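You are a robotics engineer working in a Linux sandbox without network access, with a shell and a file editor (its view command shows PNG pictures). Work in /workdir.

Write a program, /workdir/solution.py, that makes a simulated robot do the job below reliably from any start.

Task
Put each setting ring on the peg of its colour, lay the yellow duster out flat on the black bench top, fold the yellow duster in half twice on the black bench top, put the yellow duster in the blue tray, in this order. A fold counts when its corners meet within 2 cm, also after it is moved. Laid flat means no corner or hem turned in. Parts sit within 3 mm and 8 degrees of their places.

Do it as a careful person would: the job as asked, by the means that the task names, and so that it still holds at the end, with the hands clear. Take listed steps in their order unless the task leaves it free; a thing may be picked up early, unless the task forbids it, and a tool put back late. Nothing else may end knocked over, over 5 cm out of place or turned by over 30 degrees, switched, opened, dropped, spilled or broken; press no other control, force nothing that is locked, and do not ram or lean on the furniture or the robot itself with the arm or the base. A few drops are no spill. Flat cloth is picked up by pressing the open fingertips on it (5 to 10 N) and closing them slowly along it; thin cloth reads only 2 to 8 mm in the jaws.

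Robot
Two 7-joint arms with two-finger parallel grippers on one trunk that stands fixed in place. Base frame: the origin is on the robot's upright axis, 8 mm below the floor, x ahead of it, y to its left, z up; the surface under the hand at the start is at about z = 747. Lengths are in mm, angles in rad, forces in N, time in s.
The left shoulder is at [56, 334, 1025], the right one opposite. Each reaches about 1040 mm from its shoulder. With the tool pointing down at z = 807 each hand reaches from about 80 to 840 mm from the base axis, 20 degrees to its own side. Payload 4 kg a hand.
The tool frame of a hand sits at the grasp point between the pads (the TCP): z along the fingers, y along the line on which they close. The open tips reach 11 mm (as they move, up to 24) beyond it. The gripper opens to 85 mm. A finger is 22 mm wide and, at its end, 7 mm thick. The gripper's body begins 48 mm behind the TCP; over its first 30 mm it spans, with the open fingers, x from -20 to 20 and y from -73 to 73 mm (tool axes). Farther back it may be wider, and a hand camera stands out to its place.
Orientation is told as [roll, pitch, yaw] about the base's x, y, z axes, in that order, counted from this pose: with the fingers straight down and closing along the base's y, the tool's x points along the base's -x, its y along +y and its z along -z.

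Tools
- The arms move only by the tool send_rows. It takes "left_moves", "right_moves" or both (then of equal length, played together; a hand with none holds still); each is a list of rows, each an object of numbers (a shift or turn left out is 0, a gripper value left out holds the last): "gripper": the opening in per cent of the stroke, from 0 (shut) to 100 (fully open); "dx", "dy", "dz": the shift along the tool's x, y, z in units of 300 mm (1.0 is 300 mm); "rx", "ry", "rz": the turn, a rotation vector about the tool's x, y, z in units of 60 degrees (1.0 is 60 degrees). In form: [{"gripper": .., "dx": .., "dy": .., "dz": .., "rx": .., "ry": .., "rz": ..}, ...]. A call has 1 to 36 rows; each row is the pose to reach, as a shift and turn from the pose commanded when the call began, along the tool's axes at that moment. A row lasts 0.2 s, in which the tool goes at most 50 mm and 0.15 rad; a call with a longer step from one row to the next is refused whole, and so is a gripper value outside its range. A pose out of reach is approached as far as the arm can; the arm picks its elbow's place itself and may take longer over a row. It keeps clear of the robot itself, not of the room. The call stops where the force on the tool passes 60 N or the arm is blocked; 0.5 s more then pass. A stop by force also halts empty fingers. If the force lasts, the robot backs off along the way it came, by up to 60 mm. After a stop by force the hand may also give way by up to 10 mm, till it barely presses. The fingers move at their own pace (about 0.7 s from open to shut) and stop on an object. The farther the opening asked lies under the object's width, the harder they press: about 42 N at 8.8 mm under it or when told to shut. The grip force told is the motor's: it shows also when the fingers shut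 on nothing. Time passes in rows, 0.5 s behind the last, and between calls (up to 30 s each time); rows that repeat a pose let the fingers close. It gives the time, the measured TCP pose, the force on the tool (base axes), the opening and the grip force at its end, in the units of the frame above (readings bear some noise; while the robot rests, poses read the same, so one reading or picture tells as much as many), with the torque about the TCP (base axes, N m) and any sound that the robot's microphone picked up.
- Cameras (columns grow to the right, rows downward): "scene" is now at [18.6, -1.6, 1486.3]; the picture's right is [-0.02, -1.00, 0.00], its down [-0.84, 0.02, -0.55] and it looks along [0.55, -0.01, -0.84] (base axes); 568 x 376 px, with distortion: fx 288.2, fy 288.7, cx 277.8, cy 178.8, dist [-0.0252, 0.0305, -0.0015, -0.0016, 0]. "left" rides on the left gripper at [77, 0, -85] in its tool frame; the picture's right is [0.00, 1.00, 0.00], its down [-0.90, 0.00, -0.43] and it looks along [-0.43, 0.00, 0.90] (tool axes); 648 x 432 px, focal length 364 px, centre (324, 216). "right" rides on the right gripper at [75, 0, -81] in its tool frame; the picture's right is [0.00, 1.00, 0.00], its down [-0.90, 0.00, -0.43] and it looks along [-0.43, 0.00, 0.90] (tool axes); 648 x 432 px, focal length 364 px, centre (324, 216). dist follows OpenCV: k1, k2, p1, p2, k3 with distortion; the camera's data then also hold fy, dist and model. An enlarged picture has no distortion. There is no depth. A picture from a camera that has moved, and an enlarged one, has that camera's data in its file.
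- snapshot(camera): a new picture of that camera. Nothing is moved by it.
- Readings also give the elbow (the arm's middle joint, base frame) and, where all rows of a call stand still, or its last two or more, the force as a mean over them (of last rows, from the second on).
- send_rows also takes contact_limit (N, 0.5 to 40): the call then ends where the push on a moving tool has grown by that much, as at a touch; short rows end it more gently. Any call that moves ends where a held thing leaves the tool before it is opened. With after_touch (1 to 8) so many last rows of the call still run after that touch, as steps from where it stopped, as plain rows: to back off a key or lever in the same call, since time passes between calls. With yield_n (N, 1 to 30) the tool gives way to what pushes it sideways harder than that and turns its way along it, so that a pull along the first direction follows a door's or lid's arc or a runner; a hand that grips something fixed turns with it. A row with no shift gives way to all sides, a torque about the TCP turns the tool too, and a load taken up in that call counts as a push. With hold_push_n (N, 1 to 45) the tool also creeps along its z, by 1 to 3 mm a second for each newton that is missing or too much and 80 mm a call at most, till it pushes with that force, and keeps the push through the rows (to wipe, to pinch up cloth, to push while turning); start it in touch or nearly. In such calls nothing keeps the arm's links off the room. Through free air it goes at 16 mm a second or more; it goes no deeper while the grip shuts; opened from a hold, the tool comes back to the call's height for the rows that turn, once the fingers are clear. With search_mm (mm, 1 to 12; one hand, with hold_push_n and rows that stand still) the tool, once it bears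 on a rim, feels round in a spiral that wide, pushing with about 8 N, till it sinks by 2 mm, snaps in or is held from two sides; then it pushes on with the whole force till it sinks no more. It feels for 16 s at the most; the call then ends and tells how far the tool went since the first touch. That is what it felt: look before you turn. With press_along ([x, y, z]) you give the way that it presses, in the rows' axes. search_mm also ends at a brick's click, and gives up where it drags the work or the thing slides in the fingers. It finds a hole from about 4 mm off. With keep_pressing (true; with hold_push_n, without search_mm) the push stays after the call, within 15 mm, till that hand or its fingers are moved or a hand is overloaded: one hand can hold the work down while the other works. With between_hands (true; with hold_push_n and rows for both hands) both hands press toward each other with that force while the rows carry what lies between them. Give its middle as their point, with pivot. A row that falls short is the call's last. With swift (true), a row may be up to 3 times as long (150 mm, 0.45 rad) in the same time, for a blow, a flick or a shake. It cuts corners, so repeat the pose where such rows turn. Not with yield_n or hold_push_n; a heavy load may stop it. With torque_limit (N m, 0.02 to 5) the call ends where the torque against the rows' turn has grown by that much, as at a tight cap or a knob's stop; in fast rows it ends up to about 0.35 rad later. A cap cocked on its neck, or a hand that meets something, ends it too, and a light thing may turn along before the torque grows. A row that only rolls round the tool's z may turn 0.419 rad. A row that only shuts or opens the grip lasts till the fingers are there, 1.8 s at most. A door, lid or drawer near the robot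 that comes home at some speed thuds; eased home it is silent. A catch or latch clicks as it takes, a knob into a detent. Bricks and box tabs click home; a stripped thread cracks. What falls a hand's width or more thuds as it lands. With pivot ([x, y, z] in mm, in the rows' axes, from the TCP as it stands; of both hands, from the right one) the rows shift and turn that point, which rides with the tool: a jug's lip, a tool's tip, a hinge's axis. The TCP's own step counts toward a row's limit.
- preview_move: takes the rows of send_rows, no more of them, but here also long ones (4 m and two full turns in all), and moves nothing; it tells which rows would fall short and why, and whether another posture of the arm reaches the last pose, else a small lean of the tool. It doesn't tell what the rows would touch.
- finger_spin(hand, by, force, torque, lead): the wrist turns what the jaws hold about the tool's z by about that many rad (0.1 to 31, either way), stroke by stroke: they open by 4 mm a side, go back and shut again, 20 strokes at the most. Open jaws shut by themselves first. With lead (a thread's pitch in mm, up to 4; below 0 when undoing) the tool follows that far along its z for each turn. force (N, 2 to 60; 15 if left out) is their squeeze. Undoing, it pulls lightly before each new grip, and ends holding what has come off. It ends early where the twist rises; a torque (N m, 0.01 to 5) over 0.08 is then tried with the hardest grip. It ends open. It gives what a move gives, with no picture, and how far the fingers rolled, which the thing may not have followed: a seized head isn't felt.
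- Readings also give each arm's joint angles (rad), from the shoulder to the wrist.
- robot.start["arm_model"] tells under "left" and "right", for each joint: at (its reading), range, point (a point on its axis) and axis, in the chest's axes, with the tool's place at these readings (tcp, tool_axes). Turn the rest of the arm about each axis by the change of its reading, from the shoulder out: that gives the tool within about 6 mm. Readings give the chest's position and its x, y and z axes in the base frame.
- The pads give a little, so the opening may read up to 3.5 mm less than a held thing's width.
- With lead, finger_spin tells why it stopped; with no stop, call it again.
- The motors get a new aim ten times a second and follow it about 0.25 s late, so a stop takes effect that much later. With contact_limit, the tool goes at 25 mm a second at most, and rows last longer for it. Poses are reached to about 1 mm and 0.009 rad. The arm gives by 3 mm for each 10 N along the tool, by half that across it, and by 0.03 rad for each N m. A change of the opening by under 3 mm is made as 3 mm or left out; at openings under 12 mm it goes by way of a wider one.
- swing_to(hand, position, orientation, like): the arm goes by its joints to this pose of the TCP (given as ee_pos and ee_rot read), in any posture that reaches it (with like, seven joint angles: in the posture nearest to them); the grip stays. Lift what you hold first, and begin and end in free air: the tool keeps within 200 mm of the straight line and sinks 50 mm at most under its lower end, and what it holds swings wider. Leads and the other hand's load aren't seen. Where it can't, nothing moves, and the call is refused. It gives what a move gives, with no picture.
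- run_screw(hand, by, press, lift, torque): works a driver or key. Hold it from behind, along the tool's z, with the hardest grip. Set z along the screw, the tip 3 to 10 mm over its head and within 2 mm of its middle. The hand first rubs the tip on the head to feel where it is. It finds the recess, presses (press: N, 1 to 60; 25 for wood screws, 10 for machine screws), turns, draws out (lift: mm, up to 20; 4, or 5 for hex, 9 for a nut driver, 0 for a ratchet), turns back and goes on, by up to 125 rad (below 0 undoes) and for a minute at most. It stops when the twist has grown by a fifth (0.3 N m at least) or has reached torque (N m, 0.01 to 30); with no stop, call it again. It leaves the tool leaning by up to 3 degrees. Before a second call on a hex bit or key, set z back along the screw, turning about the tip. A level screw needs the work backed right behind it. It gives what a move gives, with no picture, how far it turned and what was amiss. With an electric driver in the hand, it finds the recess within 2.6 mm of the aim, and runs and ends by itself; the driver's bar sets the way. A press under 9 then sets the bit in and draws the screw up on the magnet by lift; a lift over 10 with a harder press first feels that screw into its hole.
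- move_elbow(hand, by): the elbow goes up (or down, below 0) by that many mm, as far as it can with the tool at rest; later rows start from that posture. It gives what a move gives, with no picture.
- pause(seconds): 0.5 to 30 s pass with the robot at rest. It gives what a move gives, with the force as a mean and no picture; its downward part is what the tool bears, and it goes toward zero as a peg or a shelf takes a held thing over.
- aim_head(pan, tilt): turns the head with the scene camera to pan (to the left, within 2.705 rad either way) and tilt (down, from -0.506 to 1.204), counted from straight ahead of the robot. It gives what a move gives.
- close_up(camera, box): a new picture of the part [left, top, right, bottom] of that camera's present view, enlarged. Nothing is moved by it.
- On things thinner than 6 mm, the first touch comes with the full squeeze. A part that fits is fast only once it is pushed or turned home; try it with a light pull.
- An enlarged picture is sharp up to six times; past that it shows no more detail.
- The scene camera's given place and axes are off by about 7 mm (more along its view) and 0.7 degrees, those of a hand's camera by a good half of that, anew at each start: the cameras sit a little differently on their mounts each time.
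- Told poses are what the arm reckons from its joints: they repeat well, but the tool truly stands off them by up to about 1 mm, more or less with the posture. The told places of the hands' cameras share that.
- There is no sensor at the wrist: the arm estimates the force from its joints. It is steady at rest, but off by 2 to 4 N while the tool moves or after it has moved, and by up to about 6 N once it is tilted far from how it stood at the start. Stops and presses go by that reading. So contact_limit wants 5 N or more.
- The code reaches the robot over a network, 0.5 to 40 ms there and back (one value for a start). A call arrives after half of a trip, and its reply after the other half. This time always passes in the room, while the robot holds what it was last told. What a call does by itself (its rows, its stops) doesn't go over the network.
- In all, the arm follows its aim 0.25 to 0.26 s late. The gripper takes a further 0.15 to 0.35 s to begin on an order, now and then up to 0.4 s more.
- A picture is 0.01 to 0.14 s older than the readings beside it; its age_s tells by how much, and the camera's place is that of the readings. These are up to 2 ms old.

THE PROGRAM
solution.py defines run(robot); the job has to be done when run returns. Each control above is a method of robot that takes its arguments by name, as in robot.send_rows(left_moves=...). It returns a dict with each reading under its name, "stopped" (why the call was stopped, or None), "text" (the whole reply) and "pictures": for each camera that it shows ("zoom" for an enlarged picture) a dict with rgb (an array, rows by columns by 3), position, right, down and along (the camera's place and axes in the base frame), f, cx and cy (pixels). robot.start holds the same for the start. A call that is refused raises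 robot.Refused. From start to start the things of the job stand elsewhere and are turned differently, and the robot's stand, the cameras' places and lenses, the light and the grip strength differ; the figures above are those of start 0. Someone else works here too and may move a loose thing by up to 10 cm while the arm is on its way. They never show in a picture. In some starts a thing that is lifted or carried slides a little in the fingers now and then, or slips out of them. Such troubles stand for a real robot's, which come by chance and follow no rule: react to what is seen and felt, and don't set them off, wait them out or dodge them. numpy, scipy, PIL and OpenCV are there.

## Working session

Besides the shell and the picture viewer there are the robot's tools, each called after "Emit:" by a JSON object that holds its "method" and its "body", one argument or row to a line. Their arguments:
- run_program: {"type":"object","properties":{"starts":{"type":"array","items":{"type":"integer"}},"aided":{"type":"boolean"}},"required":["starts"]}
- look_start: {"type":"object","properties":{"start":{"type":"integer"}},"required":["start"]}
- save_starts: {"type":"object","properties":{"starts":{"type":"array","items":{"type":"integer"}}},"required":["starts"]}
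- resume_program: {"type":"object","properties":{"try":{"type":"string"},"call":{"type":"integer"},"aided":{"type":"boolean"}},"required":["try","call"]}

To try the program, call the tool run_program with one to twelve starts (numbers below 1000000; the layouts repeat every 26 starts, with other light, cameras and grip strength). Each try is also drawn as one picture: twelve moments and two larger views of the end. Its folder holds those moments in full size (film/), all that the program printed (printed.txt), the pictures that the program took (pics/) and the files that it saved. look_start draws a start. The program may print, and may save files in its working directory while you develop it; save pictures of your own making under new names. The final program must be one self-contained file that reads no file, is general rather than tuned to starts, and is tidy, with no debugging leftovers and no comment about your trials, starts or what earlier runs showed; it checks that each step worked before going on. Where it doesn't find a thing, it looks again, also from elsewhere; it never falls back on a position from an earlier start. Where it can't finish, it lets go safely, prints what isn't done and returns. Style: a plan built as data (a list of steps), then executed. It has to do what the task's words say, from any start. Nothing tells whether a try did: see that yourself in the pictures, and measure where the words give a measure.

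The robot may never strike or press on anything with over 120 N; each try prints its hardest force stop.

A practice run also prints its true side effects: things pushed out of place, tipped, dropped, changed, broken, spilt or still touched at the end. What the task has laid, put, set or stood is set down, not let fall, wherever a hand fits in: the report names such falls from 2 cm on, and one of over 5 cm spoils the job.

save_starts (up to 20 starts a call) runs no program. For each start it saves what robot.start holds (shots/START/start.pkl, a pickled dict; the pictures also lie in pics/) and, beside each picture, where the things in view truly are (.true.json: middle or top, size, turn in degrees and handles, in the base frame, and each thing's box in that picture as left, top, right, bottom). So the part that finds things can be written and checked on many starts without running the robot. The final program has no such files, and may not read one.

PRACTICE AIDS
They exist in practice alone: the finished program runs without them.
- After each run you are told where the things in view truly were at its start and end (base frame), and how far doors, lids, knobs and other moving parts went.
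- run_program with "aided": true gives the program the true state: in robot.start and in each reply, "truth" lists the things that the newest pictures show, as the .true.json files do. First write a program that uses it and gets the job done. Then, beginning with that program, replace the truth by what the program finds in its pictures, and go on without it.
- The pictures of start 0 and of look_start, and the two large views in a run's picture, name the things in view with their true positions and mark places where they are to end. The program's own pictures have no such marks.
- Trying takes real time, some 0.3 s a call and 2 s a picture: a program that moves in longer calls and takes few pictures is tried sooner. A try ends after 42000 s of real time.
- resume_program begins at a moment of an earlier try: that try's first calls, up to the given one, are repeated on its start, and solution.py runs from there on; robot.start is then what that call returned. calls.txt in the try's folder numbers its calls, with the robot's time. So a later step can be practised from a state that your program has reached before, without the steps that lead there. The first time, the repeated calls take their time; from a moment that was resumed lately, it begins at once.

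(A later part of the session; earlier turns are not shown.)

Emit:
{"method": "run_program", "body": {
  "starts": [69,70,72]
}}

```text
start 69: the program ran to its end; ended at 812 s after 402 calls; force stops 0; side effects: none; picture: runs/186_start69/film.png
truly, at the start (base frame, mm): wooden peg stand middle [603.0, 454.0, 762.0], turned -84.0 degrees; white-banded setting ring middle [399.0, 544.0, 750.0], turned -117.0 degrees; blue-banded setting ring middle [479.0, 416.0, 750.0], turned -31.0 degrees; green-banded setting ring middle [423.0, 379.0, 750.0], turned 156.0 degrees; red-banded setting ring middle [781.0, 431.0, 750.0], turned -116.0 degrees; yellow duster middle [764.0, 73.0, 763.0], its own corners [[668.0, 103.0, 748.0], [676.0, -31.0, 744.0], [863.0, 75.0, 744.0], [766.0, 199.0, 744.0]], 28% lying open; black bench top top [621.0, 100.0, 743.0], turned -87.0 degrees; tray top [578.0, -297.0, 747.0], turned -57.0 degrees
truly, at the end (base frame, mm): wooden peg stand middle [603.0, 454.0, 762.0], turned -85.0 degrees; white-banded setting ring middle [594.0, 538.0, 768.0], turned -88.0 degrees; blue-banded setting ring middle [599.0, 488.0, 768.0], turned 14.0 degrees; green-banded setting ring middle [604.0, 433.0, 768.0], turned -154.0 degrees; red-banded setting ring middle [610.0, 374.0, 768.0], turned -74.0 degrees; yellow duster middle [577.0, -297.0, 752.0], its own corners [[576.0, -174.0, 753.0], [587.0, -178.0, 750.0], [591.0, -176.0, 748.0], [580.0, -180.0, 754.0]], 26% lying open; black bench top top [621.0, 100.0, 743.0], turned -87.0 degrees; tray top [578.0, -297.0, 747.0], turned -57.0 degrees; blue tray middle [578.0, -297.0, 756.0], turned -57.0 degrees
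Could not lay the duster out flat this time: the fingers did not catch the cloth
All steps are done.

start 70: the program ran to its end; ended at 1855 s after 848 calls; force stops 0; side effects: none; picture: runs/186_start70/film.png
truly, at the start (base frame, mm): wooden peg stand middle [507.0, 169.0, 763.0], turned -160.0 degrees; white-banded setting ring middle [371.0, 271.0, 751.0], turned 44.0 degrees; blue-banded setting ring middle [516.0, 274.0, 751.0], turned -138.0 degrees; green-banded setting ring middle [634.0, 437.0, 751.0], turned -1.0 degrees; red-banded setting ring middle [655.0, 374.0, 751.0], turned 176.0 degrees; yellow duster middle [754.0, -90.0, 763.0], its own corners [[679.0, -64.0, 749.0], [660.0, -170.0, 745.0], [799.0, -68.0, 770.0], [780.0, 50.0, 745.0]], 24% lying open; black bench top top [653.0, -48.0, 744.0], turned -86.0 degrees; tray top [729.0, -386.0, 748.0], turned -67.0 degrees
truly, at the end (base frame, mm): wooden peg stand middle [506.0, 169.0, 763.0], turned -160.0 degrees; white-banded setting ring middle [586.0, 198.0, 769.0], turned 40.0 degrees; blue-banded setting ring middle [539.0, 181.0, 769.0], turned -137.0 degrees; green-banded setting ring middle [487.0, 162.0, 769.0], turned -71.0 degrees; red-banded setting ring middle [431.0, 141.0, 769.0], turned 145.0 degrees; yellow duster middle [459.0, -123.0, 746.0], its own corners [[547.0, -281.0, 749.0], [533.0, 64.0, 751.0], [269.0, 28.0, 748.0], [319.0, -313.0, 760.0]], 85% lying open; black bench top top [653.0, -48.0, 744.0], turned -86.0 degrees; tray top [729.0, -386.0, 748.0], turned -67.0 degrees; brass thumb nut middle [363.0, 709.0, 752.0], turned -86.0 degrees; orange rubber stop middle [496.0, 668.0, 752.0], turned -86.0 degrees
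Could not put the green ring on its peg this time: stopped in row 8 (left hand): the held thing left the tool; the commanded pose is now the measured one
Could not fold the duster in half again this time: the corners of the second fold do not meet
Could not lay the duster out flat this time: the left hand fell short of its pose
Could not fold the duster in half again this time: the corners of the second fold do not meet
Could not fold the duster in half this time: the corners of the first fold do not meet
Could not lay the duster out flat this time: the left hand fell short of its pose
Not done: lay the duster out flat; fold the duster in half; fold the duster in half again; put the duster in the tray; see that the rings are still on their pegs

start 72: the program ran to its end; ended at 405 s after 237 calls; force stops 0; side effects: none; picture: runs/186_start72/film.png
truly, at the start (base frame, mm): wooden peg stand middle [807.0, 286.0, 759.0], turned 171.0 degrees; white-banded setting ring middle [474.0, 243.0, 747.0], turned 170.0 degrees; blue-banded setting ring middle [763.0, 87.0, 747.0], turned 162.0 degrees; green-banded setting ring middle [635.0, 393.0, 747.0], turned -120.0 degrees; red-banded setting ring middle [609.0, -49.0, 747.0], turned -146.0 degrees; yellow duster middle [810.0, -62.0, 764.0], its own corners [[738.0, -22.0, 741.0], [742.0, -155.0, 741.0], [856.0, -44.0, 797.0], [778.0, 81.0, 749.0]], 20% lying open; black bench top top [707.0, -102.0, 740.0], turned -88.0 degrees; tray top [823.0, -390.0, 744.0], turned -60.0 degrees
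truly, at the end (base frame, mm): wooden peg stand middle [807.0, 286.0, 759.0], turned 171.0 degrees; white-banded setting ring middle [891.0, 272.0, 765.0], turned 143.0 degrees; blue-banded setting ring middle [842.0, 280.0, 765.0], turned -154.0 degrees; green-banded setting ring middle [787.0, 289.0, 765.0], turned -129.0 degrees; red-banded setting ring middle [728.0, 299.0, 765.0], turned -115.0 degrees; yellow duster middle [824.0, -394.0, 748.0], its own corners [[706.0, -366.0, 745.0], [707.0, -371.0, 745.0], [705.0, -381.0, 752.0], [708.0, -380.0, 753.0]], 26% lying open; black bench top top [707.0, -102.0, 740.0], turned -88.0 degrees; tray top [823.0, -390.0, 744.0], turned -60.0 degrees; brass thumb nut middle [440.0, 664.0, 748.0], turned -88.0 degrees; blue push knob middle [432.0, 734.0, 753.0], turned -88.0 degrees
All steps are done.
```

```bash
cd /workdir && cp tmp/final_g.py solution.py && grep -n '^PATIENCE' solution.py
```

```text
1983:PATIENCE = 7200.0
```

View /workdir/runs/186_start69/film.png

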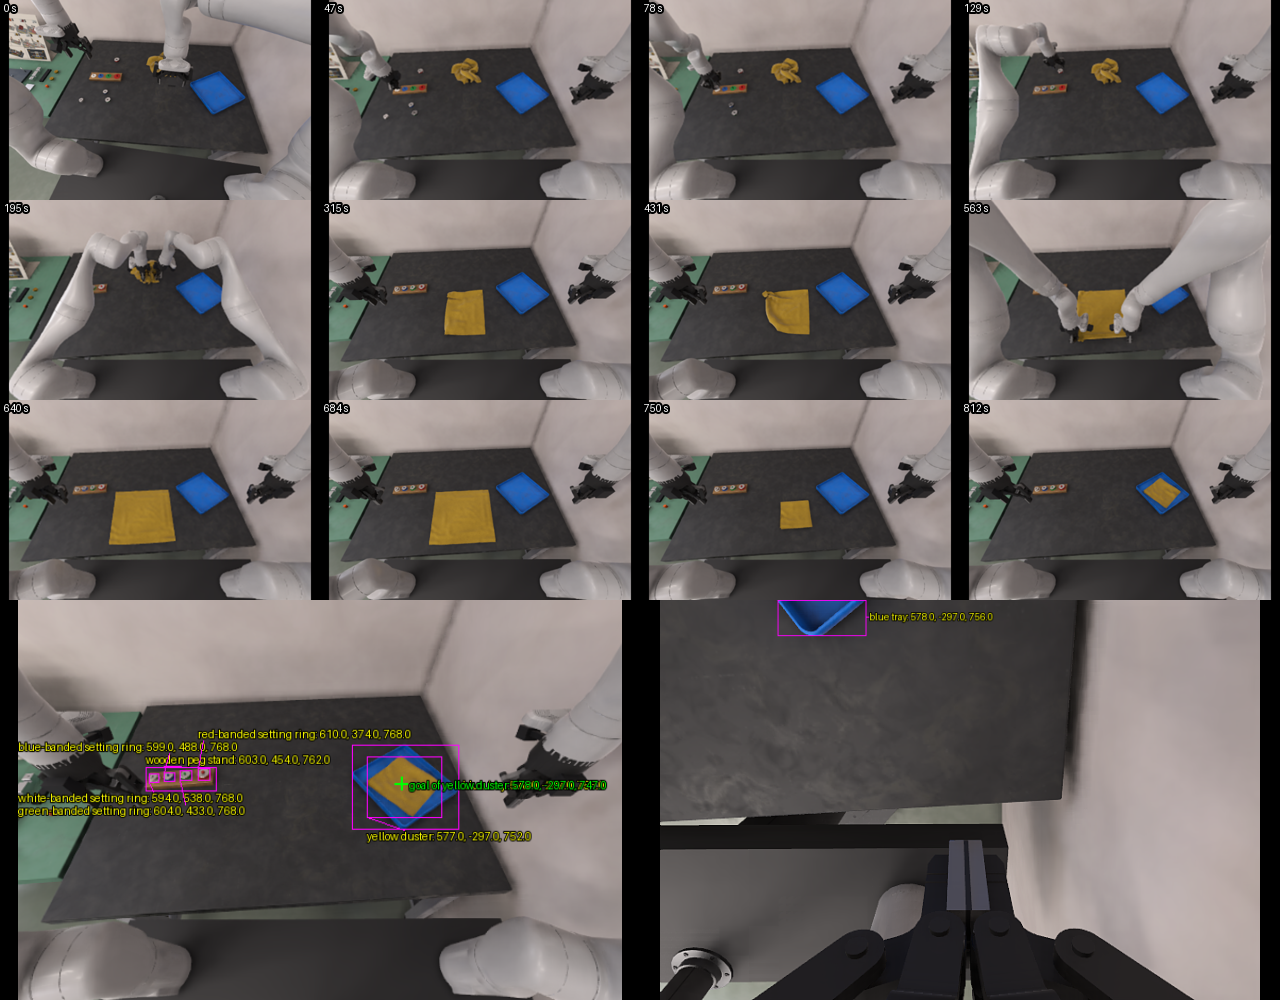

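View /workdir/runs/186_start72/film.png

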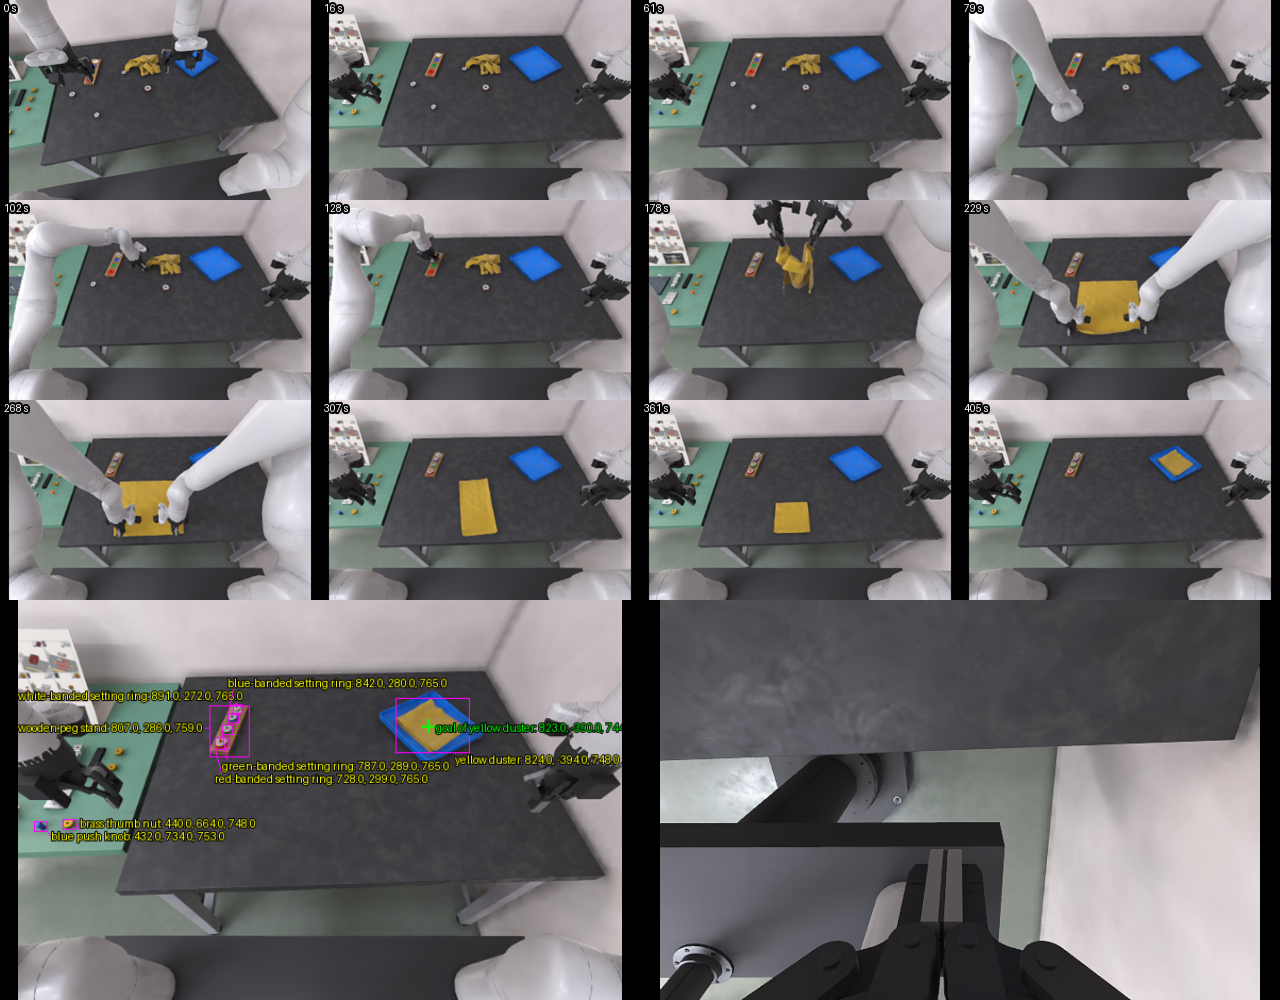

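View /workdir/runs/186_start70/film.png

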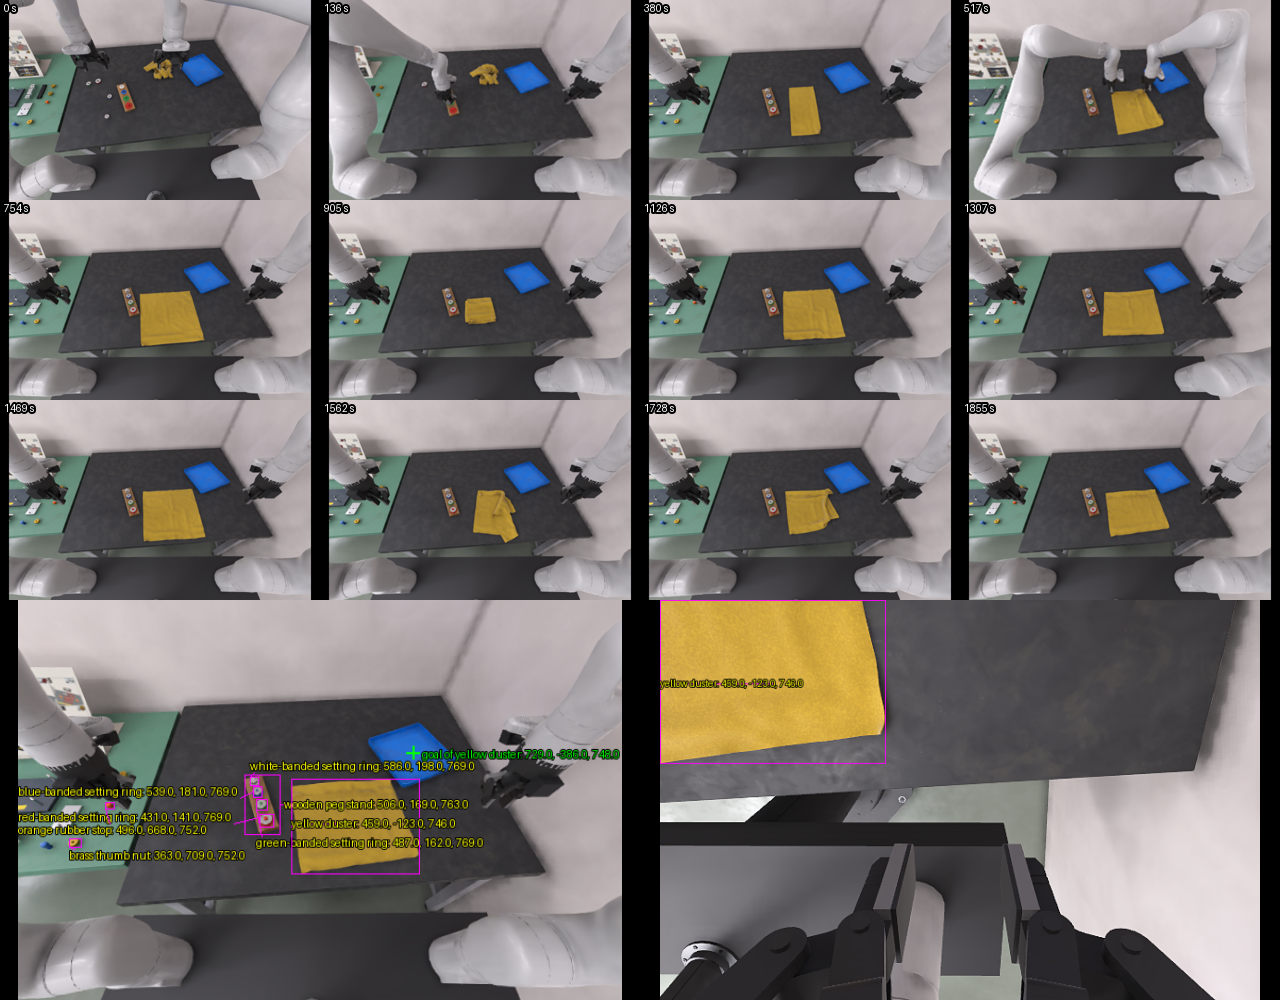

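```bash
cd /workdir && python3 - <<'E'
import numpy as np, itertools
for n,C,S,yaw,R in ((69,[[576,-174,753],[587,-178,750],[591,-176,748],[580,-180,754]],(603,454),-84.5,[(594,538),(599,488),(604,433),(610,374)]),(72,[[706,-366,745],[707,-371,745],[705,-381,752],[708,-380,753]],(807,286),170.6,[(891,272),(842,280),(787,289),(728,299)])):
    C=np.array(C,float); u=np.array([np.cos(np.radians(yaw)),np.sin(np.radians(yaw))])
    print(n,'largest corner gap',round(max(np.linalg.norm(a-b) for a,b in itertools.combinations(C,2)),1),'ring offsets',[round(float(np.linalg.norm(np.array(S)+o*u-r)),1) for o,r in zip((-85,-35,20,80),R)])
E
diff runs/186_start69/solution.py solution.py; python3 -m py_compile solution.py && echo compiles; grep -n 'open(\|pickle\|imwrite\|truth\|DBG\|SHOW' solution.py; sed -n 1,30p solution.py
```

```text
69 largest corner gap 15.9 ring offsets [1.0, 1.1, 1.4, 0.8]
72 largest corner gap 16.6 ring offsets [0.2, 0.5, 0.4, 0.1]
1983c1983
< PATIENCE = 1700.0
---
> PATIENCE = 7200.0
compiles
"""Puts the setting rings on their pegs, lays the yellow duster out flat, folds it twice and puts it
in the blue tray.

The plan is the list STEPS near the end of this file. Each step looks at what it has brought about
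and raises a Setback if that is not what it should be; execute() then lets go safely and tries again.
Lengths are in mm, angles in rad, forces in N, places in the base frame.
"""

import contextlib
import itertools
from collections import Counter, namedtuple
from functools import partial

import cv2
import numpy as np
from scipy import ndimage
from scipy.optimize import least_squares
from scipy.spatial.transform import Rotation

HANDS = ("left", "right")
SHOULDER = {"left": np.array([60.0, 330.0]), "right": np.array([60.0, -330.0])}
SHOULDER_HEIGHT, UPPER_ARM, FOREARM, HAND_LENGTH = 1025.0, 421.0, 314.0, 310.0
ELBOW_ROOM = 510.0
REACH_ACROSS = 310.0
FINGERS_DOWN = np.diag([-1.0, 1.0, -1.0])
UP = np.array([0.0, 0.0, 1.0])
STROKE = 85.0
TIP = 24.5
HEAD_AIM = (0.0, 0.95)
```

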